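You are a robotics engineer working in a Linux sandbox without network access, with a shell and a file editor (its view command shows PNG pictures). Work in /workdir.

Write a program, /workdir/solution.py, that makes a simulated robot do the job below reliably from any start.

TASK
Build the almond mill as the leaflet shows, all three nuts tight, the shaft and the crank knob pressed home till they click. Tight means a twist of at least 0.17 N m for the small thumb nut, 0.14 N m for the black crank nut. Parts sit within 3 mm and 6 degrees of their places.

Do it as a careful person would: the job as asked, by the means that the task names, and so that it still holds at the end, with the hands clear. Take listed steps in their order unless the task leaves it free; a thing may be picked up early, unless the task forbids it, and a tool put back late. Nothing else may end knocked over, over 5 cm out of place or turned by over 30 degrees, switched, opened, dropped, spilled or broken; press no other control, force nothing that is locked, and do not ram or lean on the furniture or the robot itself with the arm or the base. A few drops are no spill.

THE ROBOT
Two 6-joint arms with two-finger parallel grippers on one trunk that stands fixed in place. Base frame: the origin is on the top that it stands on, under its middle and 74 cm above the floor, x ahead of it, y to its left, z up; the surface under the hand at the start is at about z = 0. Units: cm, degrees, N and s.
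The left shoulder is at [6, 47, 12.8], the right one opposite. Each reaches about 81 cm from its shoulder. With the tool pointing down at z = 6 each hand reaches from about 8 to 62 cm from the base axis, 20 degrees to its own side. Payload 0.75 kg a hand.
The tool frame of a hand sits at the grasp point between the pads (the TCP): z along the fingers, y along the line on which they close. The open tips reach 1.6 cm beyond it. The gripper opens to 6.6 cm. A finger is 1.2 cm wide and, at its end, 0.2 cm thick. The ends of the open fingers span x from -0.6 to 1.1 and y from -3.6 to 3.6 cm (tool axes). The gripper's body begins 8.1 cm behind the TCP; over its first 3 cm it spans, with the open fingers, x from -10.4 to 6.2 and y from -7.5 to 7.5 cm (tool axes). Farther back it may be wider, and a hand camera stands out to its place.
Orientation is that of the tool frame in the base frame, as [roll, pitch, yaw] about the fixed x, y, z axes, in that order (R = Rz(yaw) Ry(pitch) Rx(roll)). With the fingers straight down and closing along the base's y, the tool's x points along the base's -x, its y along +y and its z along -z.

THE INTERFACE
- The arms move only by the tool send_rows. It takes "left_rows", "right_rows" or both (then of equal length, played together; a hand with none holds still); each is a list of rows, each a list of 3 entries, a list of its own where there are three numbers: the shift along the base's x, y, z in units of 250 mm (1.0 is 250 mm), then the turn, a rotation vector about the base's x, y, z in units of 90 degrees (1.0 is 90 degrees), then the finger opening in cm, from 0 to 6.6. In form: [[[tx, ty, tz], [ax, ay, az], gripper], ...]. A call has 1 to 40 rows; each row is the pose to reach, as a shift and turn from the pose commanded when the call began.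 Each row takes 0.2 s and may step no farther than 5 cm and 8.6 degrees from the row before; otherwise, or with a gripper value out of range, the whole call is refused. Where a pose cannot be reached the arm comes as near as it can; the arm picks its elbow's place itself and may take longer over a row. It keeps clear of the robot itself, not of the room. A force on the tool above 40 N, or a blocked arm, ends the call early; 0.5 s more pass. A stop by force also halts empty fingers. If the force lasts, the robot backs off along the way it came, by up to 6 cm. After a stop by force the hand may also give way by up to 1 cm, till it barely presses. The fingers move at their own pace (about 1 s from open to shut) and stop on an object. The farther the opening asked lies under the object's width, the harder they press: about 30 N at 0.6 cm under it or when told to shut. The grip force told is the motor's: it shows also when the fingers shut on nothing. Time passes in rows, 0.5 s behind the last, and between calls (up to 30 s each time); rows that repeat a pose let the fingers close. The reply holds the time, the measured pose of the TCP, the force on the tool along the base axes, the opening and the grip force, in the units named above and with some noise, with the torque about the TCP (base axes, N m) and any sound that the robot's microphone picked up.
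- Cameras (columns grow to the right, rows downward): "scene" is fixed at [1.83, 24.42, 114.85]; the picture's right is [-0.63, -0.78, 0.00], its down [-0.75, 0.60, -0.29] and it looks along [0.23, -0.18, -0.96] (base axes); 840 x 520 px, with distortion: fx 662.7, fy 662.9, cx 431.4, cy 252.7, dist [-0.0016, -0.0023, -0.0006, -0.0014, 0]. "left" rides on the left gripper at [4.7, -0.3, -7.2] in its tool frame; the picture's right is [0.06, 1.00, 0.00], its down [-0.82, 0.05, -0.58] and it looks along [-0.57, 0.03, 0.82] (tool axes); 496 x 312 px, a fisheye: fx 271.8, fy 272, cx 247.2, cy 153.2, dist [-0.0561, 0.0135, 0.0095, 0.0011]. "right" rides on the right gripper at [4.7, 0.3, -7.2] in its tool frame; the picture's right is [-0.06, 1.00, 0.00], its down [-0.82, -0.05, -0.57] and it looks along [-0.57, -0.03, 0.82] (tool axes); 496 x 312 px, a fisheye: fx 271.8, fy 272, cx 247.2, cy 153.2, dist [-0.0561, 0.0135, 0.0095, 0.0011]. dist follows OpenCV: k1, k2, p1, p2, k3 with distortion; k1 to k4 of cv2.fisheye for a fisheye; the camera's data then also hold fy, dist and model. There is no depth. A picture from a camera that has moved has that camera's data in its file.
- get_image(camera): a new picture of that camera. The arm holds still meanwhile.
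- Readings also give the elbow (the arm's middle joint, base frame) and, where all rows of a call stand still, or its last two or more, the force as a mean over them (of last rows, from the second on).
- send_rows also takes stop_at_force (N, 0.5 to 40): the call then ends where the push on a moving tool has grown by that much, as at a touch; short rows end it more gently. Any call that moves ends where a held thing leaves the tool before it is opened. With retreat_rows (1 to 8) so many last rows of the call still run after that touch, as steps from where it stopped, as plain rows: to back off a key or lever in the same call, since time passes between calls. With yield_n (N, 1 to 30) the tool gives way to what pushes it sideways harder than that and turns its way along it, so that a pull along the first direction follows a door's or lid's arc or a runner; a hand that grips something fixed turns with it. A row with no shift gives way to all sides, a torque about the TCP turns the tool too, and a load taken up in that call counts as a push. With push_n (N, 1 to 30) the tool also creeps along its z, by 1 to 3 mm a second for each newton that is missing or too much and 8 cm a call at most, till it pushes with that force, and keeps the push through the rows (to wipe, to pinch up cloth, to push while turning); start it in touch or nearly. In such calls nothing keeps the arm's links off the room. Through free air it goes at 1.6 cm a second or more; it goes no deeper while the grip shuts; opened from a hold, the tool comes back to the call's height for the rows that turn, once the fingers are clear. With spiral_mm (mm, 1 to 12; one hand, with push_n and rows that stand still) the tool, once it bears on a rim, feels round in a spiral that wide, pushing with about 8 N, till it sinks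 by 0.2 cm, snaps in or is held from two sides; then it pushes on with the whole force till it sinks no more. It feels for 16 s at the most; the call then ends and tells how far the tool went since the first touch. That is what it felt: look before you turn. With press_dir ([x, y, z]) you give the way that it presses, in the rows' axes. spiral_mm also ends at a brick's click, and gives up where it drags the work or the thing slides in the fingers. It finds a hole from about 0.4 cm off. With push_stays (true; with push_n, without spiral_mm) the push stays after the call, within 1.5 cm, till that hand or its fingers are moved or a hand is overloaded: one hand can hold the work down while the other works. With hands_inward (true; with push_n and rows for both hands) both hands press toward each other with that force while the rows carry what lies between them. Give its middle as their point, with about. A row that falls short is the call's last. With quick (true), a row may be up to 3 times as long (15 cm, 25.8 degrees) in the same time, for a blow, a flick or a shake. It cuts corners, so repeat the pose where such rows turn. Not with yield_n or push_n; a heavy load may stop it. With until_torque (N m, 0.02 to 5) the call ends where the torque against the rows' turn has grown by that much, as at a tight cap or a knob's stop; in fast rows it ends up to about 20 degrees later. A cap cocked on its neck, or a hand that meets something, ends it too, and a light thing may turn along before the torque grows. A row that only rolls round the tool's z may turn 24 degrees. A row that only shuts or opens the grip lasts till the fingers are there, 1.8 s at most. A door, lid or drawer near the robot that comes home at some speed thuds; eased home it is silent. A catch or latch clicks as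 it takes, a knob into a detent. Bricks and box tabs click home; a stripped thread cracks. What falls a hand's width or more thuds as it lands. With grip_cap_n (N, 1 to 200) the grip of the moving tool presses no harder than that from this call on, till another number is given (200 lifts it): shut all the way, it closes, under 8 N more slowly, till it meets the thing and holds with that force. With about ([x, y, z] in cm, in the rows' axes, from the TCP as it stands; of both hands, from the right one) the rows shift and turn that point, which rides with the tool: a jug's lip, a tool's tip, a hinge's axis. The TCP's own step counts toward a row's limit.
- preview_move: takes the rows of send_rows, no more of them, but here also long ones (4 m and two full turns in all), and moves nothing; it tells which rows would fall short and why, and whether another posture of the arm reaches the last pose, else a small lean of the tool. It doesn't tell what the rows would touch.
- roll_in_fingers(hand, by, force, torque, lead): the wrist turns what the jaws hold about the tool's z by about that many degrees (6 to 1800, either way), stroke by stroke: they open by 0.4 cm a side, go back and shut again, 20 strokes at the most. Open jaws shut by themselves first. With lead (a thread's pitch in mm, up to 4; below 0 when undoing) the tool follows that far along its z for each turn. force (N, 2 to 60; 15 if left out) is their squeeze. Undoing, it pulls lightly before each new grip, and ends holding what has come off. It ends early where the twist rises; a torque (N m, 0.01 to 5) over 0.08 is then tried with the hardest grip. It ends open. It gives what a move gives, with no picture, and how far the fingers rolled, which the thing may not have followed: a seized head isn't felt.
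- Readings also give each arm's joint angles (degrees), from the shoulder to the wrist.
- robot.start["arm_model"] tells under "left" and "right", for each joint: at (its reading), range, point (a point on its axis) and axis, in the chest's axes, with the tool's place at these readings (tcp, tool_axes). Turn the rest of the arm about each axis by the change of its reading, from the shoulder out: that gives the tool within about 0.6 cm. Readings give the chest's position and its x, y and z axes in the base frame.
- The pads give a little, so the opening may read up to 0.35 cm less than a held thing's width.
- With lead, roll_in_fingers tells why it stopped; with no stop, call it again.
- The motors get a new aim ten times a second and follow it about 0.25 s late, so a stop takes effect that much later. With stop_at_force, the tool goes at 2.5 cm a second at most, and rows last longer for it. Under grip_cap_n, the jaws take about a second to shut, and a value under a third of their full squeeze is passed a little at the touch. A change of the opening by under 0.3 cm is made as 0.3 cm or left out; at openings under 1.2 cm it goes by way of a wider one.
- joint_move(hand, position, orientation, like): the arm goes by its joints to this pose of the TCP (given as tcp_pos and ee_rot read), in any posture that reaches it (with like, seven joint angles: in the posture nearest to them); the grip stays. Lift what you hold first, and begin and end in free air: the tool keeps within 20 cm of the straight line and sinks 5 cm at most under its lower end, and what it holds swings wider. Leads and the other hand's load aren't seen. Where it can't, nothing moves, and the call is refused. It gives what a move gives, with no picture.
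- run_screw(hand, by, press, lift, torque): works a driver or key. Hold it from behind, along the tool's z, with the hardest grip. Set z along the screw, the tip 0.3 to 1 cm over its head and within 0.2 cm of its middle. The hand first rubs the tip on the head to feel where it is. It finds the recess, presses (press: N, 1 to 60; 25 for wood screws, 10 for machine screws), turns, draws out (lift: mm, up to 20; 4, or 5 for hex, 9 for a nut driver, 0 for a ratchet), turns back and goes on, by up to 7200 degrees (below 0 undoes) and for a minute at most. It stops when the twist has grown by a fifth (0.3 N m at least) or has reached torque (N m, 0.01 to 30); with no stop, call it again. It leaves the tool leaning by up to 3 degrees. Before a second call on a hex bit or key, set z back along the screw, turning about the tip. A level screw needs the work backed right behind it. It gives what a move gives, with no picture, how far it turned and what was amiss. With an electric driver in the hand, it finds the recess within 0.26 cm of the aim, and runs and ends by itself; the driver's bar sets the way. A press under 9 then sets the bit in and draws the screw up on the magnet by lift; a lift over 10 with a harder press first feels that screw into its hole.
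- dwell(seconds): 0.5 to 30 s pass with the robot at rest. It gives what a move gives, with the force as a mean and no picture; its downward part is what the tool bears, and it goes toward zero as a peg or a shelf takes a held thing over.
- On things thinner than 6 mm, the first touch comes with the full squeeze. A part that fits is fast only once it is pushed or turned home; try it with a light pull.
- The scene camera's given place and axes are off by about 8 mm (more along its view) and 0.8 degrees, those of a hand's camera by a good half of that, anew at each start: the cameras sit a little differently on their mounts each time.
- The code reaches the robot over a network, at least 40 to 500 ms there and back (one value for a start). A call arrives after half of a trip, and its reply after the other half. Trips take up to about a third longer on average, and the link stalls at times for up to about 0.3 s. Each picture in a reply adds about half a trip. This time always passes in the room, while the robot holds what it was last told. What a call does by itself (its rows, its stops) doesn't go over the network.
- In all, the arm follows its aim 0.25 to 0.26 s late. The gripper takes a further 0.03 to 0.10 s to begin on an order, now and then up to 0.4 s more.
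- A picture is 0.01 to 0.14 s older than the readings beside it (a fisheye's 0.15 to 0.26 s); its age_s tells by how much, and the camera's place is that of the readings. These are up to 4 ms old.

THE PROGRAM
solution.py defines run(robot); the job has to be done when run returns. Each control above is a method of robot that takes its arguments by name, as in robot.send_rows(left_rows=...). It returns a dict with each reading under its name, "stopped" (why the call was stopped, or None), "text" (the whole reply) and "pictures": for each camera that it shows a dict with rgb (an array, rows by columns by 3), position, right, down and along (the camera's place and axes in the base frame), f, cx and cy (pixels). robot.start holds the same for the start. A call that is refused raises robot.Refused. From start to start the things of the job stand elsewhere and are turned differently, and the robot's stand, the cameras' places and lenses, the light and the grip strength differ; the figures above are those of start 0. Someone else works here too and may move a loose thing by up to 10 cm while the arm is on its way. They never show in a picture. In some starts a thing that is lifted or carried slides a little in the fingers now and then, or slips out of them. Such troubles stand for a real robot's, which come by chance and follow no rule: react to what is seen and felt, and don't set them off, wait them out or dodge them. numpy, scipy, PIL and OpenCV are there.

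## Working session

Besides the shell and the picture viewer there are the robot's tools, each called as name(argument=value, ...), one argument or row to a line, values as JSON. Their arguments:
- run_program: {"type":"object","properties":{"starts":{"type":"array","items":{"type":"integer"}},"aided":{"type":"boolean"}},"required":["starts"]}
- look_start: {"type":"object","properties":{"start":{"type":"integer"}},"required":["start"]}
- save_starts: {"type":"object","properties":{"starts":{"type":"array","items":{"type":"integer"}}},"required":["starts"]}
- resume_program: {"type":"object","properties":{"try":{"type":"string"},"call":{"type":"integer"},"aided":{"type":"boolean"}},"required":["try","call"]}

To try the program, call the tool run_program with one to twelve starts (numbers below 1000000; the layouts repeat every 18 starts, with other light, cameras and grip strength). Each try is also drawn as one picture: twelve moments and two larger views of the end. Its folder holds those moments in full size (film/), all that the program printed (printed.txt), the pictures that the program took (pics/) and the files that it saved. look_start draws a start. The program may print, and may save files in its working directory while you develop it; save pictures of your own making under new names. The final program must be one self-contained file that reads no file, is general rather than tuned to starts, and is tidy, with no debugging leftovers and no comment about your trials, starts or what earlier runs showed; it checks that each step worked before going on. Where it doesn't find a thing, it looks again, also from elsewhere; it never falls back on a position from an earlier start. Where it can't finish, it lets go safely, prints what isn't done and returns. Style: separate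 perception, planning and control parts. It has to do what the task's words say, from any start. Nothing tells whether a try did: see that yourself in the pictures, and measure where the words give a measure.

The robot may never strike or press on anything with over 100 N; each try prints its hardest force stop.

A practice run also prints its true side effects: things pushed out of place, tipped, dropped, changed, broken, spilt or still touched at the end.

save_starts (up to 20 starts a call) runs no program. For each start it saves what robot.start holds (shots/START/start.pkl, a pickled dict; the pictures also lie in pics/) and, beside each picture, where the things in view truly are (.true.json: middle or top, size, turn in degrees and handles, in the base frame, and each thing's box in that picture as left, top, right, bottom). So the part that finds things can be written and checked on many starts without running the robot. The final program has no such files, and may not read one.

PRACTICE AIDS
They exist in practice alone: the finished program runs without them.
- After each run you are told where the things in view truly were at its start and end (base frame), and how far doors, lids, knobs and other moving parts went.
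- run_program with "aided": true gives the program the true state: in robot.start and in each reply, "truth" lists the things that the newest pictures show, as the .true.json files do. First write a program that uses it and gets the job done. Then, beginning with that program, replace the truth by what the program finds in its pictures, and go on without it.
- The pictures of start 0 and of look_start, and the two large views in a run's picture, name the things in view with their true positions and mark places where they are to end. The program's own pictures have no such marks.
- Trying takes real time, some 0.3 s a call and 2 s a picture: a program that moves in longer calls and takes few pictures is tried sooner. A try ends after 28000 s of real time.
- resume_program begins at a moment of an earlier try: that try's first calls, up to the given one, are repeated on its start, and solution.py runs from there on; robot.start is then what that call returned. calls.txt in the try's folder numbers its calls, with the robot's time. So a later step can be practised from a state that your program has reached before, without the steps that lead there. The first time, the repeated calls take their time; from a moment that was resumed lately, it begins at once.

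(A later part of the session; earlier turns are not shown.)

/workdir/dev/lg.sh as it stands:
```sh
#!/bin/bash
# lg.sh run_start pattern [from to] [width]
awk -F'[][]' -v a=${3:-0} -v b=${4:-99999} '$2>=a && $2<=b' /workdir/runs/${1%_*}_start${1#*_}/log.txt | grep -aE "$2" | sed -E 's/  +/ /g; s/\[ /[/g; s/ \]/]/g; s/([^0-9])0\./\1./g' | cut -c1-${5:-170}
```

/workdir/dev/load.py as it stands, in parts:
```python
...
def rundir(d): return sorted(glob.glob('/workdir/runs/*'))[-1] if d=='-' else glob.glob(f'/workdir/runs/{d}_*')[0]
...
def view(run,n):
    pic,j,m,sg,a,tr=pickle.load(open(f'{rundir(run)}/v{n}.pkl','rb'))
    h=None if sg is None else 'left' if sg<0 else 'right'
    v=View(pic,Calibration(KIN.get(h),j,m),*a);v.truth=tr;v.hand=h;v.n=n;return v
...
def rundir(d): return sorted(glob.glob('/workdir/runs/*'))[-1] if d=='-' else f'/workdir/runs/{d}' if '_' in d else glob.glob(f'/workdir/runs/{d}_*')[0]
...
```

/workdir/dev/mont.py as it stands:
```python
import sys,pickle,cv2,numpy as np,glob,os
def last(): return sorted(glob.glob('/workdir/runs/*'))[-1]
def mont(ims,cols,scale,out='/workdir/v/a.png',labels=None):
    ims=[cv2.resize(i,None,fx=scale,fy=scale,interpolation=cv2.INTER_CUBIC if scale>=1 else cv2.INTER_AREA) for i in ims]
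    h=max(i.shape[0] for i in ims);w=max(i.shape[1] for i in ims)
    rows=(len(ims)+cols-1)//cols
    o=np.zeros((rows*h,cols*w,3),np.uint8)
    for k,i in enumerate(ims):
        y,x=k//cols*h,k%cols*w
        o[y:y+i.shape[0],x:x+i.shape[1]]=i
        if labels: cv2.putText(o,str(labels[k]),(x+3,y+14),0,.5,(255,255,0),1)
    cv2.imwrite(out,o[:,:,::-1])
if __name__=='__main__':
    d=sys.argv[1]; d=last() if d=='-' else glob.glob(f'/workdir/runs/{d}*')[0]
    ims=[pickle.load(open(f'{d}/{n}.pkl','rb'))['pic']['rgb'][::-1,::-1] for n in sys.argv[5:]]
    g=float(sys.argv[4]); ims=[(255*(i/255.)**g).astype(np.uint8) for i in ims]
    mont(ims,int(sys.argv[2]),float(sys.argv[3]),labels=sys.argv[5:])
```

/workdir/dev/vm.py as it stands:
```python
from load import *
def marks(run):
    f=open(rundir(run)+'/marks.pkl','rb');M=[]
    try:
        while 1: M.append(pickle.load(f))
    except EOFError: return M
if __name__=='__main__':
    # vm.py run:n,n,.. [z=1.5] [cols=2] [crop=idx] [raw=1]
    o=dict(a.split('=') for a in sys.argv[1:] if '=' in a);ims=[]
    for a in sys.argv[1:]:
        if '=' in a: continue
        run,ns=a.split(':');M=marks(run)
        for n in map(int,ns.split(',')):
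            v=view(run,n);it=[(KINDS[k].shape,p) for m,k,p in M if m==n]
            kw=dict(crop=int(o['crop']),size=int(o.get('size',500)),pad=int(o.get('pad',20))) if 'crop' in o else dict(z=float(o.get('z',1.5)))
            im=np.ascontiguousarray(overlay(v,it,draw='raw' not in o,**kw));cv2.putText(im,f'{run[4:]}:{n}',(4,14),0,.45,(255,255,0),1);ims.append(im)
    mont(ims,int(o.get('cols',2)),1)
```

```bash
cd /workdir/dev; grep -E "\] (TR|PRE_|SCREW|CHECKP)" ../runs/038_start71/log.txt | sed -E 's/base \[[^]]*\]//; s/[()]//g' | awk '/black/{b=1} {if(b) sub(/thumb.*/,""); else sub(/nut \[.*thumb/,"thumb"); print}' | cut -c1-100 | head -230
```

```text
[45] CHECKPOINT 0 cpu 39 13:53:41
[49] TRACK mill base sup 0.80 1812 [-0.02  0.02  0.01] [-0.11  0.35  0.01] [35.44 19.01  4.38] yaw -
[80] TRACK mill base sup 0.70 76 [ 0.04  0.01 -0.04] [-0.    0.    0.01] [35.48 19.02  4.34] yaw -2.
[80] CHECKPOINT 1 cpu 44 13:54:41
[84] TRACK green deck plate sup 0.81 1357 [-0.07 -0.02  0.06] [ 0.22 -0.11 -0.05] [35.44 19.01  7.5 
[106] PRE_TIGHTEN small thumb nut
[240] TR 0.14 wrist -150.4 Tz 0.14 thumb [-19.0, 0.8, 9.0, 8.3]
[242] TR 0.08 wrist -147.5 Tz 0.08 thumb [-19.0, 0.8, 9.0, 8.3]
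[244] TR 0.35 wrist -145.0 Tz 0.35 thumb [-19.0, 0.8, 8.0, 8.3]
[246] TR 0.42 wrist -141.2 Tz 0.42 thumb [-19.0, 0.8, 5.0, 8.3]
[248] SCREW True np.float64-153.0, np.float64153.0
[249] CHECKPOINT 2 cpu 46 13:59:22
[253] TRACK green deck plate sup 0.81 753 [ 0.01  0.07 -0.02] [-0.08  0.    0.12] [35.44 19.08  7.48
[275] PRE_TIGHTEN small thumb nut
[410] TR 0.17 wrist -150.4 Tz 0.17 thumb [40.0, 8.3, 5.0, 8.3]
[412] TR 0.22 wrist -147.9 Tz 0.22 thumb [40.0, 8.3, 5.0, 8.3]
[414] TR 0.15 wrist -144.8 Tz 0.15 thumb [40.0, 8.3, 5.0, 8.3]
[416] TR 0.23 wrist -140.8 Tz 0.23 thumb [39.0, 8.3, 5.0, 8.3]
[418] TR 0.31 wrist -137.0 Tz 0.31 thumb [39.0, 8.3, 5.0, 8.3]
[420] TR 0.37 wrist -132.3 Tz 0.37 thumb [35.0, 8.3, 5.0, 8.3]
[422] SCREW True np.float64-153.0, np.float64153.0
[423] CHECKPOINT 3 cpu 48 14:04:30
[427] TRACK green deck plate sup 0.79 1203 [-0.04  0.01 -0.03] [ 0.05 -0.   -0.15] [35.4  19.09  7.4
[453] CHECKPOINT 4 cpu 50 14:05:20
[457] TRACK green deck plate sup 0.81 870 [ 0.01 -0.05 -0.04] [ 0.01  0.01 -0.06] [35.41 19.05  7.41
[482] PRE_TIGHTEN black crank nut
[489] TR 0.10 wrist -98.3 Tz 0.10 nut [] shaft []  
[491] TR 0.05 wrist -43.6 Tz 0.05 nut [] shaft []  
[493] TR 0.08 wrist 11.4 Tz 0.08 nut [] shaft []  
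[495] TR 0.09 wrist 66.4 Tz 0.09 nut [] shaft []  
[497] TR 0.04 wrist 121.5 Tz 0.04 nut [] shaft []  
[499] TR 0.10 wrist 132.5 Tz 0.10 nut [] shaft []  
[506] TR 0.10 wrist -98.2 Tz 0.10 nut [] shaft []  
[508] TR 0.11 wrist -43.7 Tz 0.11 nut [] shaft []  
[510] TR 0.13 wrist 11.4 Tz 0.13 nut [] shaft []  
[512] TR 0.10 wrist 66.4 Tz 0.10 nut [] shaft []  
[514] TR 0.10 wrist 121.6 Tz 0.10 nut [] shaft []  
[516] TR 0.13 wrist 132.6 Tz 0.13 nut [] shaft []  
[522] TR 0.09 wrist -98.7 Tz 0.09 nut [] shaft []  
[524] TR 0.09 wrist -43.6 Tz 0.09 nut [] shaft []  
[526] TR 0.12 wrist 11.8 Tz 0.12 nut [] shaft []  
[528] TR 0.13 wrist 66.3 Tz 0.13 nut [] shaft []  
[530] TR 0.12 wrist 121.4 Tz 0.12 nut [] shaft []  
[532] TR 0.07 wrist 132.7 Tz 0.07 nut [] shaft []  
[538] TR 0.11 wrist -135.7 Tz 0.11 nut [] shaft []  
[540] TR 0.09 wrist -117.7 Tz 0.09 nut [] shaft []  
[542] TR 0.08 wrist -99.8 Tz 0.08 nut [] shaft []  
[544] TR 0.09 wrist -81.4 Tz 0.09 nut [] shaft []  
[546] TR 0.07 wrist -63.7 Tz 0.07 nut [] shaft []  
[548] TR 0.10 wrist -45.6 Tz 0.10 nut [] shaft []  
[550] TR 0.09 wrist -27.7 Tz 0.09 nut [] shaft []  
[552] TR 0.09 wrist -9.5 Tz 0.09 nut [] shaft []  
[554] TR 0.09 wrist 8.6 Tz 0.09 nut [] shaft []  
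[556] TR 0.06 wrist 26.6 Tz 0.06 nut [] shaft []  
[558] TR 0.07 wrist 44.5 Tz 0.07 nut [] shaft []  
[560] TR 0.08 wrist 62.5 Tz 0.08 nut [] shaft []  
[562] TR 0.08 wrist 80.6 Tz 0.08 nut [] shaft []  
[564] TR 0.08 wrist 98.4 Tz 0.08 nut [] shaft []  
[566] TR 0.10 wrist 116.4 Tz 0.10 nut [] shaft []  
[568] TR 0.11 wrist 132.4 Tz 0.11 nut [] shaft []  
[574] TR 0.09 wrist -135.5 Tz 0.09 nut [] shaft []  
[576] TR 0.11 wrist -117.7 Tz 0.11 nut [] shaft []  
[578] TR 0.09 wrist -99.5 Tz 0.09 nut [] shaft []  
[580] TR 0.15 wrist -81.4 Tz 0.15 nut [] shaft []  
[582] TR 0.08 wrist -63.7 Tz 0.08 nut [] shaft []  
[584] TR 0.12 wrist -45.7 Tz 0.12 nut [] shaft []  
[586] TR 0.07 wrist -27.6 Tz 0.07 nut [] shaft []  
[588] TR 0.07 wrist -9.6 Tz 0.07 nut [] shaft []  
[590] TR 0.07 wrist 8.5 Tz 0.07 nut [] shaft []  
[592] TR 0.08 wrist 26.5 Tz 0.08 nut [] shaft []  
[594] TR 0.09 wrist 44.5 Tz 0.09 nut [] shaft []  
[596] TR 0.09 wrist 62.6 Tz 0.09 nut [] shaft []  
[598] TR 0.13 wrist 80.5 Tz 0.13 nut [] shaft []  
[600] TR 0.09 wrist 98.5 Tz 0.09 nut [] shaft []  
[602] TR 0.09 wrist 116.6 Tz 0.09 nut [] shaft []  
[604] TR 0.12 wrist 132.8 Tz 0.12 nut [] shaft []  
[610] TR 0.10 wrist -135.1 Tz 0.10 nut [] shaft []  
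[612] TR 0.11 wrist -117.6 Tz 0.11 nut [] shaft []  
[614] TR 0.10 wrist -99.4 Tz 0.10 nut [] shaft []  
[616] TR 0.11 wrist -81.4 Tz 0.11 nut [] shaft []  
[618] TR 0.13 wrist -63.4 Tz 0.13 nut [] shaft []  
[620] TR 0.10 wrist -45.4 Tz 0.10 nut [] shaft []  
[622] TR 0.09 wrist -27.4 Tz 0.09 nut [] shaft []  
[624] TR 0.06 wrist -9.4 Tz 0.06 nut [] shaft []  
[626] TR 0.12 wrist 8.3 Tz 0.12 nut [] shaft []  
[628] TR 0.08 wrist 26.5 Tz 0.08 nut [] shaft []  
[630] TR 0.07 wrist 44.4 Tz 0.07 nut [] shaft []  
[632] TR 0.07 wrist 62.6 Tz 0.07 nut [] shaft []  
[634] TR 0.10 wrist 80.7 Tz 0.10 nut [] shaft []  
[636] TR 0.08 wrist 98.5 Tz 0.08 nut [] shaft []  
[638] TR 0.11 wrist 116.5 Tz 0.11 nut [] shaft []  
[640] TR 0.13 wrist 132.7 Tz 0.13 nut [] shaft []  
[646] TR 0.10 wrist -135.6 Tz 0.10 nut [] shaft []  
[648] TR 0.13 wrist -117.4 Tz 0.13 nut [] shaft []  
[650] TR 0.08 wrist -99.5 Tz 0.08 nut [] shaft []  
[652] TR 0.10 wrist -81.5 Tz 0.10 nut [] shaft []  
[654] TR 0.08 wrist -63.6 Tz 0.08 nut [] shaft []  
[656] TR 0.11 wrist -45.7 Tz 0.11 nut [] shaft []  
[658] TR 0.10 wrist -27.4 Tz 0.10 nut [] shaft []  
[660] TR 0.11 wrist -9.4 Tz 0.11 nut [] shaft []  
[662] TR 0.10 wrist 8.6 Tz 0.10 nut [] shaft []  
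[664] TR 0.09 wrist 26.6 Tz 0.09 nut [] shaft []  
[666] TR 0.11 wrist 44.6 Tz 0.11 nut [] shaft []  
[668] TR 0.09 wrist 62.3 Tz 0.09 nut [] shaft []  
[670] TR 0.11 wrist 80.6 Tz 0.11 nut [] shaft []  
[672] TR 0.05 wrist 98.6 Tz 0.05 nut [] shaft []  
[674] TR 0.09 wrist 116.4 Tz 0.09 nut [] shaft []  
[676] TR 0.07 wrist 132.8 Tz 0.07 nut [] shaft []  
[682] TR 0.07 wrist -135.4 Tz 0.07 nut [] shaft []  
[684] TR 0.10 wrist -117.4 Tz 0.10 nut [] shaft []  
[686] TR 0.09 wrist -99.3 Tz 0.09 nut [] shaft []  
[688] TR 0.11 wrist -81.3 Tz 0.11 nut [] shaft []  
[690] TR 0.09 wrist -63.4 Tz 0.09 nut [] shaft []  
[692] TR 0.12 wrist -45.7 Tz 0.12 nut [] shaft []  
[694] TR 0.10 wrist -27.6 Tz 0.10 nut [] shaft []  
[696] TR 0.10 wrist -9.4 Tz 0.10 nut [] shaft []  
[698] TR 0.12 wrist 8.7 Tz 0.12 nut [] shaft []  
[700] TR 0.12 wrist 26.7 Tz 0.12 nut [] shaft []  
[702] TR 0.06 wrist 44.5 Tz 0.06 nut [] shaft []  
[704] TR 0.11 wrist 62.3 Tz 0.11 nut [] shaft []  
[706] TR 0.24 wrist 80.5 Tz 0.24 nut [] shaft []  
[712] TR 0.12 wrist -150.3 Tz 0.12 nut [] shaft []  
[714] TR 0.12 wrist -147.4 Tz 0.12 nut [] shaft []  
[716] TR 0.13 wrist -144.4 Tz 0.13 nut [] shaft []  
[718] TR 0.14 wrist -140.2 Tz 0.14 nut [] shaft []  
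[720] TR 0.10 wrist -136.2 Tz 0.10 nut [] shaft []  
[722] TR 0.18 wrist -131.1 Tz 0.18 nut [] shaft []  
[724] TR 0.15 wrist -126.3 Tz 0.15 nut [] shaft []  
[726] TR 0.15 wrist -119.9 Tz 0.15 nut [] shaft []  
[733] TR 0.13 wrist -135.4 Tz 0.13 nut [] shaft []  
[735] TR 0.24 wrist -117.7 Tz 0.24 nut [] shaft []  
[741] TR 0.13 wrist -150.1 Tz 0.13 nut [] shaft []  
[743] TR 0.11 wrist -147.0 Tz 0.11 nut [] shaft []  
[745] TR 0.12 wrist -144.2 Tz 0.12 nut [] shaft []  
[747] TR 0.12 wrist -140.2 Tz 0.12 nut [] shaft []  
[749] TR 0.12 wrist -136.0 Tz 0.12 nut [] shaft []  
[751] TR 0.26 wrist -131.3 Tz 0.26 nut [] shaft []  
[753] TR 0.26 wrist -126.6 Tz 0.26 nut [] shaft []  
[755] TR 0.30 wrist -120.6 Tz 0.30 nut [] shaft []  
[762] TR 0.19 wrist -135.7 Tz 0.19 nut [] shaft []  
[768] TR 0.25 wrist -150.6 Tz 0.25 nut [] shaft []  
[770] TR 0.23 wrist -147.7 Tz 0.23 nut [] shaft []  
[772] TR 0.27 wrist -144.6 Tz 0.27 nut [] shaft []  
[774] TR 0.22 wrist -140.6 Tz 0.22 nut [] shaft []  
[776] TR 0.29 wrist -136.8 Tz 0.29 nut [] shaft []  
[778] TR 0.25 wrist -131.7 Tz 0.25 nut [] shaft []  
[780] TR 0.25 wrist -126.6 Tz 0.25 nut [] shaft []  
[782] TR 0.23 wrist -120.4 Tz 0.23 nut [] shaft []  
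[788] TR 0.07 wrist -134.7 Tz 0.07 nut [] shaft []  
[790] TR 0.11 wrist -117.4 Tz 0.11 nut [] shaft []  
[792] TR 0.08 wrist -98.8 Tz 0.08 nut [] shaft []  
[799] TR 0.30 wrist -150.7 Tz 0.30 nut [] shaft []  
[801] TR 0.21 wrist -147.6 Tz 0.21 nut [] shaft []  
[803] TR 0.20 wrist -144.5 Tz 0.20 nut [] shaft []  
[805] TR 0.18 wrist -140.6 Tz 0.18 nut [] shaft []  
[807] TR 0.17 wrist -136.9 Tz 0.17 nut [] shaft []  
[809] TR 0.17 wrist -131.7 Tz 0.17 nut [] shaft []  
[811] TR 0.12 wrist -126.0 Tz 0.12 nut [] shaft []  
[813] TR 0.23 wrist -120.7 Tz 0.23 nut [] shaft []  
[819] TR 0.15 wrist -135.1 Tz 0.15 nut [] shaft []  
[821] TR 0.22 wrist -117.6 Tz 0.22 nut [] shaft []  
[824] TR 0.25 wrist -99.6 Tz 0.25 nut [] shaft []  
[830] TR 0.14 wrist -150.3 Tz 0.14 nut [] shaft []  
[832] TR 0.14 wrist -147.4 Tz 0.14 nut [] shaft []  
[834] TR 0.13 wrist -144.2 Tz 0.13 nut [] shaft []  
[836] TR 0.13 wrist -140.4 Tz 0.13 nut [] shaft []  
[838] TR 0.19 wrist -136.3 Tz 0.19 nut [] shaft []  
[840] TR 0.14 wrist -131.2 Tz 0.14 nut [] shaft []  
[842] TR 0.11 wrist -126.1 Tz 0.11 nut [] shaft []  
[844] TR 0.17 wrist -120.1 Tz 0.17 nut [] shaft []  
[850] TR 0.11 wrist -135.1 Tz 0.11 nut [] shaft []  
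[852] TR 0.06 wrist -117.4 Tz 0.06 nut [] shaft []  
[858] TR 0.13 wrist -150.2 Tz 0.13 nut [] shaft []  
[860] TR 0.11 wrist -147.4 Tz 0.11 nut [] shaft []  
[862] TR 0.13 wrist -144.4 Tz 0.13 nut [] shaft []  
[864] TR 0.14 wrist -140.1 Tz 0.14 nut [] shaft []  
[866] TR 0.07 wrist -136.2 Tz 0.07 nut [] shaft []  
[868] TR 0.09 wrist -131.2 Tz 0.09 nut [] shaft []  
[870] TR 0.08 wrist -126.1 Tz 0.08 nut [] shaft []  
[872] TR 0.10 wrist -120.1 Tz 0.10 nut [] shaft []  
[878] TR 0.11 wrist -135.0 Tz 0.11 nut [] shaft []  
[880] TR 0.13 wrist -117.3 Tz 0.13 nut [] shaft []  
[886] TR 0.14 wrist -150.4 Tz 0.14 nut [] shaft []  
[888] TR 0.12 wrist -147.3 Tz 0.12 nut [] shaft []  
[890] TR 0.07 wrist -144.2 Tz 0.07 nut [] shaft []  
[892] TR 0.17 wrist -140.1 Tz 0.17 nut [] shaft []  
[894] TR 0.08 wrist -136.2 Tz 0.08 nut [] shaft []  
[896] TR 0.18 wrist -131.0 Tz 0.18 nut [] shaft []  
[898] TR 0.14 wrist -126.3 Tz 0.14 nut [] shaft []  
[900] TR 0.15 wrist -120.1 Tz 0.15 nut [] shaft []  
[906] TR 0.21 wrist -135.7 Tz 0.21 nut [] shaft []  
[909] TR 0.23 wrist -117.7 Tz 0.23 nut [] shaft []  
[915] TR 0.14 wrist -149.9 Tz 0.14 nut [] shaft []  
[917] TR 0.16 wrist -147.0 Tz 0.16 nut [] shaft []  
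[919] TR 0.10 wrist -144.0 Tz 0.10 nut [] shaft []  
[921] TR 0.17 wrist -140.2 Tz 0.17 nut [] shaft []  
[923] TR 0.12 wrist -136.0 Tz 0.12 nut [] shaft []  
[925] TR 0.10 wrist -131.1 Tz 0.10 nut [] shaft []  
[927] TR 0.17 wrist -126.2 Tz 0.17 nut [] shaft []  
[929] TR 0.20 wrist -120.5 Tz 0.20 nut [] shaft []  
[935] TR 0.10 wrist -135.4 Tz 0.10 nut [] shaft []  
[937] TR 0.04 wrist -116.8 Tz 0.04 nut [] shaft []  
[943] TR 0.12 wrist -150.1 Tz 0.12 nut [] shaft []  
[945] TR 0.10 wrist -147.1 Tz 0.10 nut [] shaft []  
[947] TR 0.12 wrist -144.2 Tz 0.12 nut [] shaft []  
[949] TR 0.18 wrist -140.2 Tz 0.18 nut [] shaft []  
[951] TR 0.13 wrist -136.2 Tz 0.13 nut [] shaft []  
[953] TR 0.16 wrist -131.2 Tz 0.16 nut [] shaft []  
[955] TR 0.15 wrist -126.3 Tz 0.15 nut [] shaft []  
[957] TR 0.21 wrist -120.2 Tz 0.21 nut [] shaft []  
[957] SCREW False np.float64-153.0, np.float64153.0
[960] PRE_TIGHTEN black crank nut
[964] TRACK green deck plate sup 0.82 769 [0.03 0.01 0.02] [ 0.01  0.   -0.03] [35.44 19.05  7.43] y
[976] TR 0.12 wrist -98.4 Tz 0.12 nut [] shaft []  
[983] TR 0.13 wrist -150.6 Tz 0.13 nut [] shaft []  
[985] TR 0.19 wrist -147.9 Tz 0.19 nut [] shaft []  
[987] TR 0.20 wrist -145.0 Tz 0.20 nut [] shaft []  
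[989] TR 0.13 wrist -140.8 Tz 0.13 nut [] shaft []  
[991] TR 0.19 wrist -137.0 Tz 0.19 nut [] shaft []  
[993] TR 0.25 wrist -132.2 Tz 0.25 nut [] shaft []  
[995] TR 0.35 wrist -127.0 Tz 0.35 nut [] shaft []  
[997] SCREW True np.float64-153.0, np.float64153.0
```

```bash
cd /workdir/dev; ./lg.sh 038_73 '^\[[0-9]+\] [A-Z=]' 0 900 170 | grep -v "\] TR " | awk '/CHECKPOINT 3/{p=1} p' | head -50
```

```text
[571] CHECKPOINT 3 cpu 51 14:07:46
[571] ===== mill shaft att 0>0 left cost 4.6 tilt 33 spot False
[575] TRACK green deck plate sup .76 861 [-. .01 .] [.02 .01 .14] [28.06 13.2 7.66] yaw -73.7 tilt .5 ([27.8, 12.8, 7.7], 105.0, 0)
[577] SEEN mill shaft 1 sup .78 217 [.1 -.06 -.] [48.08 -2.68 6.12] yaw -45.0 tilt .1 ([47.6, -3.5, 6.1], -90.0, 0)
[583] SEEN mill shaft 2 sup .80 593 [-. -.05 -.01] [48.09 -2.72 6.11] yaw -45.0 tilt .3 ([47.6, -3.5, 6.1], -90.0, 0)
[587] GRIPPED mill shaft w .68 sup .84 228 tilt .2 moved [-.31 -.08 .2] d [-.36 -.01 .12]
[590] HELD mill shaft w .68 sup [.73 .72 .72] took 0 same [. .01 .] slid -.09 swung .6 [28.12 13.32 17.11] yaw -73.5 tilt .5 None
[594] TAP False h .01 [.21 .03 -.1] bear 3.2
[597] TAP False h -.02 [.25 .07 .26] bear 2.7
[600] TAP False h .11 [.27 -.07 .26] bear 5.5
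[603] TAP False h .10 [.22 .16 .16] bear 6.5
[606] TAP False h .10 [.12 .02 .26] bear 6.9
[609] TAP False h .08 [.4 -.07 -.15] bear 4.4
[612] TAP False h .09 [.25 .14 .13] bear 6.6
[616] TAP True h -.94 [-.19 -.1 .1] bear -1.0
[617] BOTTOM [-.13 -.23 -.01 -.02]
[632] TRACK green deck plate sup .64 1296 [. -.01 .01] [.1 .08 -.14] [28.06 13.19 7.67] yaw -73.8 tilt .5 ([27.8, 12.8, 7.7], 105.0, 0)
[632] LEAN .14666614527716626 [-5.41 -5.59 -109.83] None
[651] PRESS False [-.1 .07 -.05 -.62]
[654] SETBACK the mill shaft does not click home
[661] TRACK green deck plate sup .73 1305 [-.01 .01 .02] [.12 .01 .1] [28.06 13.2 7.69] yaw -73.7 tilt .5 ([27.8, 12.8, 7.7], 105.0, 0)
[661] LEAN .14613392619941346 [-4.73 -5.59 -99.86] None
[680] PRESS False [-.02 .21 .16 -.64]
[683] SETBACK the mill shaft does not click home
[690] TRACK green deck plate sup .72 1302 [-. -.01 .] [.02 -. .06] [28.05 13.18 7.69] yaw -73.7 tilt .5 ([27.8, 12.8, 7.7], 105.0, 0)
[690] LEAN .148005337704963 [-4.72 -5.55 -99.87] None
[709] PRESS False [-. .22 .23 -.62]
[712] SETBACK the mill shaft does not click home
[719] TRACK green deck plate sup .71 1296 [-.01 -. .] [-.02 -.07 -.] [28.05 13.18 7.69] yaw -73.7 tilt .5 ([27.8, 12.8, 7.7], 105.0, 0)
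[719] LEAN .14977857348322365 [-5.29 -5.38 -109.85] None
[738] PRESS False [-. .09 .06 -.62]
[741] SETBACK the mill shaft does not click home
[748] TRACK green deck plate sup .75 1294 [.02 -.02 -.01] [-.02 .04 -.08] [28.07 13.17 7.67] yaw -73.8 tilt .5 ([27.8, 12.8, 7.7], 105.0, 0)
[748] LEAN .15383335706028117 [-5.38 -5.41 -109.85] None
[768] PRESS False [-.1 .07 .06 -.64]
[771] SETBACK the mill shaft does not click home
[778] TRACK green deck plate sup .72 1297 [-.02 .03 .01] [.03 -.01 .06] [28.05 13.19 7.69] yaw -73.7 tilt .5 ([27.8, 12.8, 7.7], 105.0, 0)
[778] LEAN .13779183445581622 [-4.67 -5.56 -99.87] None
[797] PRESS False [-.15 .25 -.06 -.61]
[800] SETBACK the mill shaft does not click home
[807] TRACK green deck plate sup .71 1294 [.02 -.02 .01] [.03 .08 .04] [28.07 13.17 7.7] yaw -73.7 tilt .6 ([27.8, 12.8, 7.7], 105.0, 0)
[807] LEAN .14933579610137207 [-4.81 -5.51 -99.86] None
[826] PRESS False [-.11 .07 -.07 -.66]
[829] SETBACK the mill shaft does not click home
[836] TRACK green deck plate sup .75 1295 [. -.01 -.02] [-.07 -.02 -.03] [28.07 13.16 7.68] yaw -73.7 tilt .6 ([27.8, 12.8, 7.7], 105.0, 0)
[836] LEAN .14498683672309448 [-4.78 -5.62 -99.86] None
[856] PRESS False [.03 .03 .06 -.6]
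[859] SETBACK the mill shaft does not click home
[862] GIVEUP the mill shaft does not click home
```

```bash
cd /workdir; grep -l "until_torque\|roll_in_fingers" dev/*.py runs/*/solution.py 2>/dev/null | head; grep -h "until_torque" runs/*/log.txt | head -8 | cut -c1-330; python3 - <<'E'
import json,glob
for f in sorted(glob.glob('/workdir/shots/*/pics/*scene*.true.json')):
    t=json.load(open(f));t=t if isinstance(t,list) else t.get('things',t)
    n=[x['name'] for x in t];print(f.split('/')[3],len(n),'mill shaft' in n,'black crank nut' in n,end=' | ')
E
cd dev; ./lg.sh 038_73 '' 590 628 150 | grep -v "   \. " | head -60; python3 vm.py 038_start73:587,590,630,632 cols=2
```

```text
dev/e5.py
runs/009_start0/solution.py
runs/011_start0/solution.py
runs/013_start0/solution.py
runs/014_start0/solution.py
runs/015_start0/solution.py
runs/032_start27/solution.py
runs/033_start27/solution.py
[6]    . send l 15 {'until_torque': 0.15} t 356.1 [41.41, 4.85, 9.14] F [1.2, 1.3, 0.4] Tz 0.18 w 2.3 11.7
[11]    . send l 15 {'until_torque': 0.15} t 368.0 [41.22, 5.5, 9.12] F [-10.1, 14.7, 0.4] Tz 0.14 w 2.38 10.1
[16]    . send l 15 {'until_torque': 0.15} t 380.3 [41.64, 5.36, 9.32] F [2.7, -1.8, -0.6] Tz 0.12 w 2.37 11.0
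[21]    . send l 15 {'until_torque': 0.15} t 394.6 [41.61, 5.34, 9.55] F [7.6, -8.1, 1.1] Tz 0.08 w 2.38 10.7
[26]    . send l 15 {'until_torque': 0.15} t 406.7 [41.67, 5.35, 9.3] F [-2.6, 3.7, 0.9] Tz 0.06 w 2.38 10.4
[31]    . send l 15 {'until_torque': 0.15} t 419.3 [41.67, 5.35, 9.12] F [0.4, -0.3, -0.2] Tz 0.09 w 2.37 10.4
[36]    . send l 15 {'until_torque': 0.15} t 432.7 [41.64, 5.35, 9.12] F [4.9, -3.7, -0.1] Tz 0.07 w 2.37 10.4
[41]    . send l 15 {'until_torque': 0.15} t 445.2 [41.5, 5.39, 9.16] F [-4.9, 6.4, -0.6] Tz 0.08 w 2.38 11.1
0 16 False False | 1 16 False False | 10 16 False False | 11 16 False False | 12 16 False False | 13 16 False False | 14 16 False False | 15 16 False False | 16 16 False False | 17 16 False False | 2 16 False False | 3 16 False False | 4 16 False False | 5 16 False False | 6 16 False False | 7 16 False False | 8 16 False False | 9 16 False False | [590] HELD mill shaft w .68 sup [.73 .72 .72] took 0 same [. .01 .] slid -.09 swung .6 [28.12 13.32 17.11] yaw -73.5 tilt .5 None
[591] . send l 4 t 778.0 [27.62, 13.4, 15.58] F [-.4, .0, 2.1] Tz .01 w .68 32.7
[591] go 2.40 lag -.17 bear -.8 miss [-.08 .04 -.07] err [. . . .]
[592] . send l 3 t 779.3 [27.6, 13.4, 15.13] F [-1.1, -.8, 1.8] Tz .06 w .68 32.5
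[592] go 1.95 lag -.17 bear -.8 miss [-.1 -.01 .31] err [-.05 .02 -.04 -.1]
[593] . send l 3 t 780.6 [27.56, 13.42, 14.73] F [.4, .9, 1.1] Tz .0 w .68 33.0
[593] go 1.50 lag -.12 bear -1.3 miss [-.1 -.04 .17] err [-.08 .02 .08 -.17]
[594] . send l 3 t 781.9 [27.7, 13.18, 14.51] F [1.5, -1.0, 5.4] Tz -.09 w .68 32.9
[594] go .70 lag .46 bear 3.2 miss [.21 .03 -.1] err [-.11 .01 .12 -.2]
[594] TAP False h .01 [.21 .03 -.1] bear 3.2
[595] . send l 4 t 783.5 [27.63, 13.33, 15.53] F [.8, -1.0, -3.7] Tz .08 w .68 32.7
[595] go 1.96 lag .21 bear -5.9 miss [.03 .05 -.12] err [-.11 .01 .12 -.2]
[596] . send l 3 t 784.7 [27.66, 13.37, 14.86] F [1.8, .1, 1.6] Tz -.05 w .68 32.7
[596] go 1.51 lag -.01 bear -.6 miss [-. .04 .1] err [-.11 .01 .12 -.2]
[597] . send l 3 t 786.0 [27.71, 13.15, 14.48] F [1.3, -2.4, 4.8] Tz .0 w .68 33.1
[597] go .70 lag .43 bear 2.7 miss [.29 .03 .26] err [-.11 .02 .14 -.2]
[597] TAP False h -.02 [.25 .07 .26] bear 2.7
[598] . send l 4 t 787.6 [27.53, 13.41, 15.5] F [1.8, -.9, -2.1] Tz -.04 w .68 33.3
[598] go 1.93 lag .21 bear -4.2 miss [-.04 -.04 .19] err [-.11 .02 .14 -.2]
[599] . send l 3 t 788.9 [27.44, 13.41, 14.76] F [.4, 1.7, -.4] Tz .0 w .68 32.9
[599] go 1.48 lag -.08 bear -2.4 miss [-.16 -.02 .24] err [-.11 .02 .14 -.2]
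[600] . send l 3 t 790.2 [27.55, 13.09, 14.61] F [-.3, 2.6, 7.2] Tz -.11 w .68 33.4
[600] go .70 lag .56 bear 5.5 miss [.27 .02 .26] err [-.14 .01 .19 -.21]
[600] TAP False h .11 [.27 -.07 .26] bear 5.5
[601] . send l 4 t 791.7 [27.5, 13.25, 15.7] F [2.1, -1.4, -3.0] Tz -.1 w .68 33.2
[601] go 2.06 lag .28 bear -5.0 miss [.05 .04 -.02] err [-.14 .01 .19 -.21]
[602] . send l 3 t 793.0 [27.59, 13.37, 14.93] F [.7, .4, 2.1] Tz -.07 w .68 32.7
[602] go 1.61 lag -.03 bear .3 miss [-.1 .05 .09] err [-.14 .01 .19 -.21]
[603] . send l 3 t 794.3 [27.67, 13.19, 14.59] F [.1, .9, 8.3] Tz .01 w .68 33.0
[603] go .70 lag .55 bear 6.5 miss [.16 .08 .16] err [-.15 .02 .2 -.22]
[603] TAP False h .10 [.22 .16 .16] bear 6.5
[604] . send l 4 t 795.8 [27.67, 13.35, 15.65] F [1.7, -1.0, -2.8] Tz -.03 w .68 33.0
[604] go 2.05 lag .25 bear -4.8 miss [-.07 .14 .05] err [-.15 .02 .2 -.22]
[605] . send l 3 t 797.1 [27.35, 13.47, 14.8] F [-1.3, 1.2, -.2] Tz -.01 w .68 33.1
[605] go 1.60 lag -.15 bear -2.0 miss [-.17 -.1 -.23] err [-.15 .02 .2 -.22]
[606] . send l 3 t 798.4 [27.56, 13.22, 14.6] F [-.7, 2.0, 8.5] Tz -.04 w .68 33.0
[606] go .70 lag .55 bear 6.9 miss [.23 .04 .26] err [-.18 .01 .17 -.24]
[606] TAP False h .10 [.12 .02 .26] bear 6.9
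[607] . send l 4 t 799.9 [27.56, 13.31, 15.51] F [1.7, -.5, -4.3] Tz -.03 w .68 32.7
[607] go 2.05 lag .10 bear -6.0 miss [.1 .1 -.02] err [-.18 .01 .17 -.24]
[608] . send l 3 t 801.2 [27.53, 13.12, 15.04] F [.7, -.1, 2.3] Tz -.05 w .68 32.5
[608] go 1.60 lag .09 bear .6 miss [.08 .02 -.03] err [-.18 .01 .17 -.24]
[609] . send l 3 t 802.5 [27.54, 12.99, 14.58] F [.4, .7, 6.1] Tz -.06 w .68 33.3
[609] go .70 lag .53 bear 4.4 miss [.28 -. -.15] err [-.17 .01 .17 -.23]
[609] TAP False h .08 [.4 -.07 -.15] bear 4.4
[610] . send l 4 t 804.0 [27.45, 13.14, 15.65] F [1.0, -.5, -3.8] Tz -.02 w .68 33.2
[610] go 2.03 lag .26 bear -5.6 miss [.06 -.04 .01] err [-.17 .01 .17 -.23]
[611] . send l 3 t 805.3 [27.48, 13.35, 14.99] F [-.1, -.3, 2.8] Tz -.02 w .68 33.4
[611] go 1.58 lag .05 bear 1.1 miss [-.06 -.12 -.26] err [-.17 .01 .17 -.23]
[612] . send l 3 t 806.6 [27.65, 13.14, 14.59] F [.4, .1, 8.4] Tz -.05 w .68 33.2
[612] go .70 lag .54 bear 6.6 miss [.29 -. .13] err [-.17 -.01 .14 -.22]
[612] TAP False h .09 [.25 .14 .13] bear 6.6
[613] . send l 4 t 808.1 [27.58, 13.33, 15.56] F [.3, -1.3, -3.7] Tz -.03 w .68 32.8
[613] go 2.04 lag .16 bear -5.6 miss [.01 . -.12] err [-.17 -.01 .14 -.22]
[614] . send l 3 t 809.4 [27.35, 13.28, 14.94] F [.6, .2, 3.0] Tz -.01 w .68 32.8
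[614] go 1.59 lag -.01 bear 1.2 miss [-.01 -.05 .09] err [-.17 -.01 .14 -.22]
[615] . send l 3 t 810.7 [27.31, 13.16, 14.33] F [-.2, -.1, 2.2] Tz -.01 w .68 32.6
[615] go .70 lag .27 bear .3 miss [.13 -.11 -.05] err [-.18 -.01 .15 -.22]
[616] . send l 3 t 812.0 [27.39, 13.36, 13.57] F [.0, 1.8, .9] Tz -.04 w .68 32.9
[616] go .40 lag -.19 bear -1.0 miss [-.12 .04 .1] err [-.18 -.01 .15 -.22]
```

View /workdir/v/a.png

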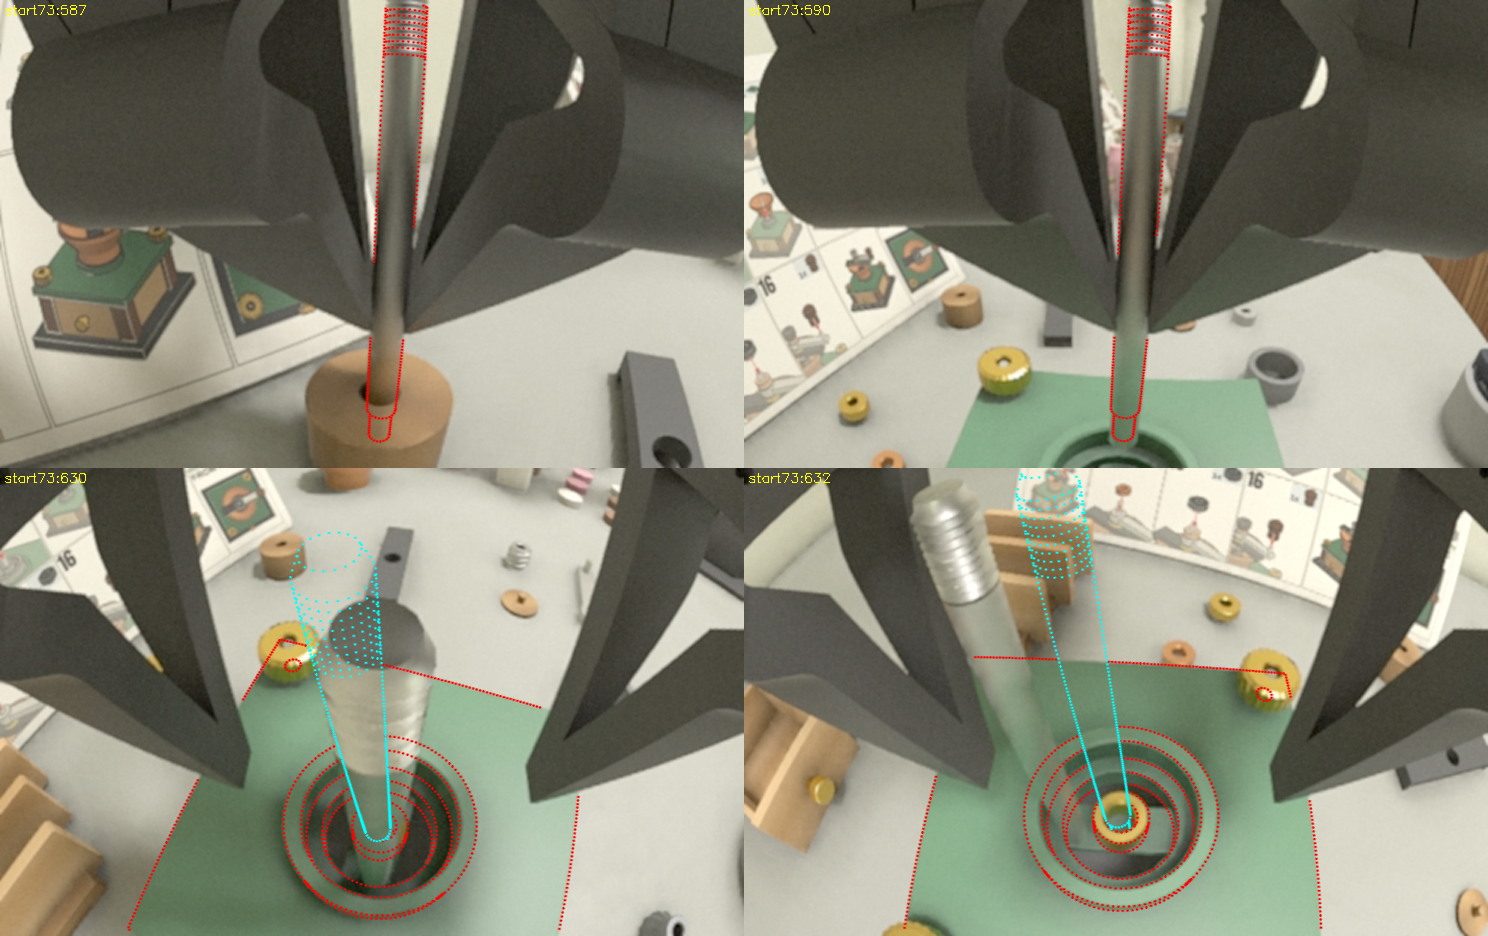

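```bash
cd /workdir/dev; cat load.py | head -30; python3 - <<'E'
from load import *
ims=[]
for n in (583,587,590):
    v=view('038_start73',n);p=pickle.load(open(rundir('038_start73')+'/v%d.pkl'%n,'rb'))[0]['rgb']
    ims.append(cv2.resize(p[200:312,205:305],None,fx=5,fy=5,interpolation=cv2.INTER_CUBIC))
cv2.imwrite('/workdir/v/a.png',np.hstack(ims)[...,::-1])
E
for r in ../runs/03[3-7]*; do awk '/===== mill shaft att 0>0/{p=1;s=""} /CHECKPOINT 8/{p=0} p&&/GRIPPED/{match($0,/moved.*/);s=s substr($0,RSTART)} p&&/\] TAP/{s=s" "substr($3,1,1)} p&&/BOTTOM/{print s; p=0}' $r/log.txt | sed -E 's/ +/ /g; s/0\./\./g'; done
```

```text
import os
os.environ.setdefault('OMP_NUM_THREADS','1')
import glob,pickle,sys,time,json
exec(compile(''.join(open(f).read() for f in sorted(glob.glob('/workdir/dev/src/*.py'))),'/workdir/dev/all.py','exec'))
open('/workdir/dev/all.py','w').write(''.join(open(f).read() for f in sorted(glob.glob('/workdir/dev/src/*.py'))))
from mont import mont
np.set_printoptions(precision=2,suppress=True,linewidth=170)
ST=pickle.load(open('/workdir/shots/0/start.pkl','rb'))
KIN={h:Kinematics(ST['arm_model'][h],np.array([0,0,12.8])) for h in HANDS}
def rundir(d): return sorted(glob.glob('/workdir/runs/*'))[-1] if d=='-' else glob.glob(f'/workdir/runs/{d}_*')[0]
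def oldview(run,name,cal=None):
    d=pickle.load(open(f'{rundir(run)}/{name}.pkl','rb'));h=d['cam']
    if h=='scene': return View(d['pic'],Calibration())
    q=KIN[h].angles(d[h+'_joint angles'])
    v=View(d['pic'],cal[h] if cal else Calibration(KIN[h]),q,make_pose(d[h+'_tcp_pos'],KIN[h].forward(q)[:3,:3]),d[h+'_gripper_width']);v.hand=h;v.name=name
    return v
def overlay(v,items,z=3,crop=None,gamma=.6,others=(),pad=12,size=None,draw=True):
    im=(255*(v.rgb/255.)**gamma).astype(np.uint8);P=[]
    for sh,T in items: P.append(outline(v,sh,T,[o for o in list(items)+list(others) if o[1] is not T],spacing=3).pixels)
    x0=y0=0
    if crop is not None:
        a=v.project(apply(items[crop][1],items[crop][0].hull));c=(a.min(0)+a.max(0))/2;r=min((a.max(0)-a.min(0)).max()/2+pad,156)
        x0,y0=np.clip(c-r,0,v.size-2*r).astype(int);im=im[y0:y0+int(2*r),x0:x0+int(2*r)]
        if size: z=size/im.shape[0]
    im=cv2.resize(im,None,fx=z,fy=z,interpolation=cv2.INTER_CUBIC)
    for p,col in zip(P if draw else [],itertools.cycle([(255,0,0),(0,255,255),(255,0,255),(0,0,255)])):
        for u in p: cv2.circle(im,tuple(np.rint(((u-(x0,y0)+.5)*z-.5)*8).astype(int).tolist()),5,col,-1,cv2.LINE_AA,3)
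    return im[::-1,::-1] if v.fisheye else im
def view(run,n):
    pic,j,m,sg,a,tr=pickle.load(open(f'{rundir(run)}/v{n}.pkl','rb'))
moved [-. -.03 -. ] d [-. -. -.12] T
moved [. .03 . ] d [-.12 .02 -.17]moved [-. -.1 -. ] d [-.04 .02 .01]moved [ .06 -.4 . ] d [.14 .06 .02]moved [-. -.03 . ] d [-.05 .01 -.02] T
moved [ . -.01 -. ] d [-.05 .01 -.15] T
moved [-. .03 . ] d [-.06 .01 -.06] T
moved [-. -.08 . ] d [-.14 .01 -.04] T
moved [-. .02 . ] d [.07 .03 .04] T
moved [ . -.03 . ] d [-.26 -. -.25] T
moved [ . -.01 -. ] d [-.07 -.02 -.19] T
```

View /workdir/v/a.png

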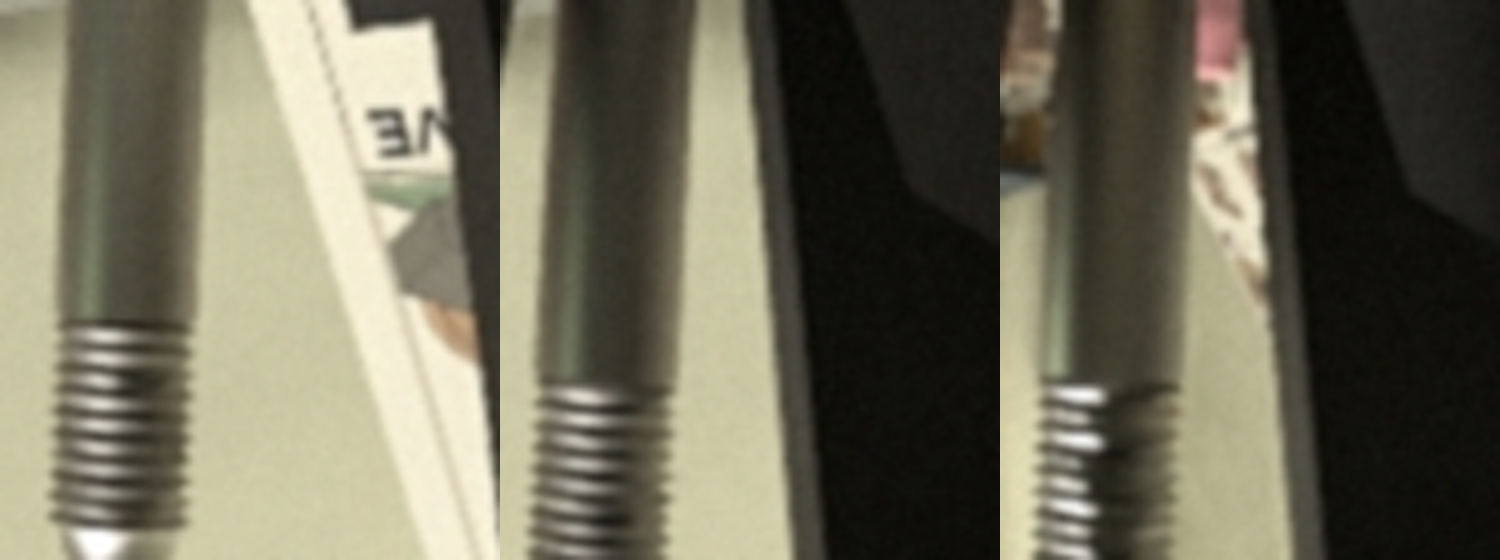

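```bash
cd /workdir/dev; grep -h "until_torque" ../runs/03[23]*/log.txt | sed -E 's/ +/ /g; s/t [0-9.]+ \[[^]]*\]//' | cut -c1-200 | head -40; grep -l until_torque *.py; ./lg.sh 038_73 'press' 617 628 100
```

```text
[1349] . send l 20 {'until_torque': 0.22000000000000003}  F [-0.5, 1.8, -0.3] Tz 0.17 w 2.62 33.6
[1361] . send l 20 {'until_torque': 0.22000000000000003}  F [-5.7, 7.4, -0.8] Tz -0.13 w 2.66 33.4 stopped in row 8 (left hand): the torque grew by the amount asked; the commanded pose is now the meas
e5.py
[618] press 7 [27.57 13.83 12.94] bear 5.0
[619] press 10 [27.57 13.87 12.98] bear 7.9
[620] press 13 [27.56 13.89 12.97] bear 10.2
[621] press 16 [27.55 13.9 12.97] bear 15.2
[622] press 19 [27.48 14.03 12.88] bear 17.4
[623] press 22 [27.37 14.34 12.57] bear 18.1
[624] press 25 [27.24 14.94 11.58] bear 14.7
```

```bash
cd /workdir/dev; diff -rq src src_037; ls ../runs | tail -3; grep -n "def in_fingers" -A8 src/50_job.py | cut -c1-160; grep -hE "^\[13(4[4-9]|5[0-9]|6[0-6])\]" ../runs/032_start27/log.txt | sed -E 's/ +/ /g' | cut -c1-210 | head -40
```

```text
Files src/15_arm.py and src_037/15_arm.py differ
Files src/24_table.py and src_037/24_table.py differ
Files src/30_plan.py and src_037/30_plan.py differ
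Files src/50_job.py and src_037/50_job.py differ
037_start77
038_start71
038_start73
196:    def in_fingers(self, view, thing, grip):
197-        """Finds a thing that the shutting fingers may have pushed along the table."""
198-        pads, others = shift(*grip.point) @ turn_z(grip.yaw), self.others(thing)
199-        _, pushed = search([view], thing.kind.shape, [thing.pose], offsets_within(0.04, 0.4, 0.4), others)[0]
200-        near, far = (refine([view], thing.kind.shape, pose, (across, 1, 0.001, 0.05, 0.05, 3), others, pads, reach)
201-                     for pose, across, reach in ((thing.pose, 0.004, 6), (pushed, 0.05, 4)))
202-        return far if far.support > near.support + 0.15 else near
203-
204-    def check_hold(self):
[1344] . send l 1 t 1938.3 [30.89, 5.86, 19.63] F [0.0, 1.6, -0.4] Tz 0.24 w 2.66 16.2
[1344] screw aim 81 Tz 0.24 [ 0.14 0.11 -0.11] 2.66
[1345] . send l 1 t 1939.1 [30.89, 5.85, 19.63] F [4.1, -3.7, 0.5] Tz -0.08 w 2.66 16.2
[1346] . send l 2 t 1940.3 [30.92, 5.86, 19.64] F [-0.8, 0.7, -2.1] Tz -0.03 w 3.95 0.1
[1347] . send l 11 t 1943.1 [30.83, 5.73, 19.72] F [1.9, -2.3, -0.8] Tz -0.04 w 3.95 0.1
[1348] . send l 2 {'grip_cap_n': 200} t 1944.4 [30.8, 5.72, 19.73] F [-0.6, 0.8, 0.0] Tz -0.02 w 2.62 33.4
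[1349] . send l 20 {'until_torque': 0.22000000000000003} t 1951.8 [30.77, 5.76, 19.71] F [-0.5, 1.8, -0.3] Tz 0.17 w 2.62 33.6
[1349] tighten False 44.4647072486473 [ 0.02 0.01 -0.04]
[1350] . send l 1 t 1952.6 [30.76, 5.75, 19.71] F [-0.5, 1.2, -0.2] Tz 0.0 w 2.62 32.7
[1351] . send l 2 t 1953.8 [30.78, 5.76, 19.72] F [-1.6, 0.7, -2.5] Tz 0.01 w 3.91 0.1
[1352] . send l 3 t 1955.1 [30.75, 5.71, 19.74] F [0.5, -1.9, -0.9] Tz -0.09 w 3.91 0.0
[1353] . send l 2 {'grip_cap_n': 18} t 1956.8 [30.78, 5.76, 19.77] F [0.8, -1.7, 0.5] Tz -0.03 w 2.7 15.7
[1354] . send l 1 t 1957.6 [30.78, 5.75, 19.75] F [0.4, 0.1, 5.7] Tz 0.03 w 2.7 15.9
[1355] . send l 1 t 1958.9 [30.77, 5.77, 19.71] F [-1.9, 2.4, 3.6] Tz 0.12 w 2.66 15.4
[1355] screw aim -135 Tz 0.12 [ 0.02 0.02 -0.03] 2.66
[1356] . send l 1 t 1959.7 [30.69, 5.58, 19.73] F [0.7, -4.5, 6.4] Tz 0.26 w 2.74 18.7
[1356] screw aim -117 Tz 0.26 [-0.06 -0.17 -0.03] 2.74
[1357] . send l 1 t 1960.5 [30.68, 5.58, 19.74] F [1.5, -3.5, 0.5] Tz -0.05 w 2.7 16.6
[1358] . send l 2 t 1961.8 [30.71, 5.6, 19.74] F [2.1, -3.3, 1.1] Tz -0.07 w 3.91 0.0
[1359] . send l 2 t 1962.9 [30.71, 5.64, 19.74] F [2.3, -4.3, 1.4] Tz -0.1 w 3.91 0.0
[1360] . send l 2 {'grip_cap_n': 200} t 1964.1 [30.79, 5.7, 19.73] F [0.7, -1.5, -0.4] Tz -0.05 w 2.66 32.9
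[1361] . send l 20 {'until_torque': 0.22000000000000003} t 1967.2 [30.77, 5.7, 19.73] F [-5.7, 7.4, -0.8] Tz -0.13 w 2.66 33.4 stopped in row 8 (left hand): the torque grew by the amount asked; the commanded po
[1361] tighten True 6.383695334527715 [ 0.02 -0.05 -0.02]
[1362] . send l 1 t 1968.0 [30.78, 5.7, 19.73] F [-1.4, 2.9, 0.3] Tz -0.06 w 2.66 33.2
[1363] . send l 2 t 1969.2 [30.72, 5.75, 19.74] F [-1.9, 3.0, -2.5] Tz -0.12 w 3.88 0.1
[1363] SCREW True (np.float64(-153.0), np.float64(153.0))
[1364] . send l 5 t 1970.8 [30.73, 5.76, 21.83] F [-4.4, 6.8, -2.7] Tz -0.05 w 3.88 0.0
[1364] go 2.50 lag -0.42 bear -3.6 miss [0.03 0.03 0.2 ] err [0. 0. 0. 0.]
```

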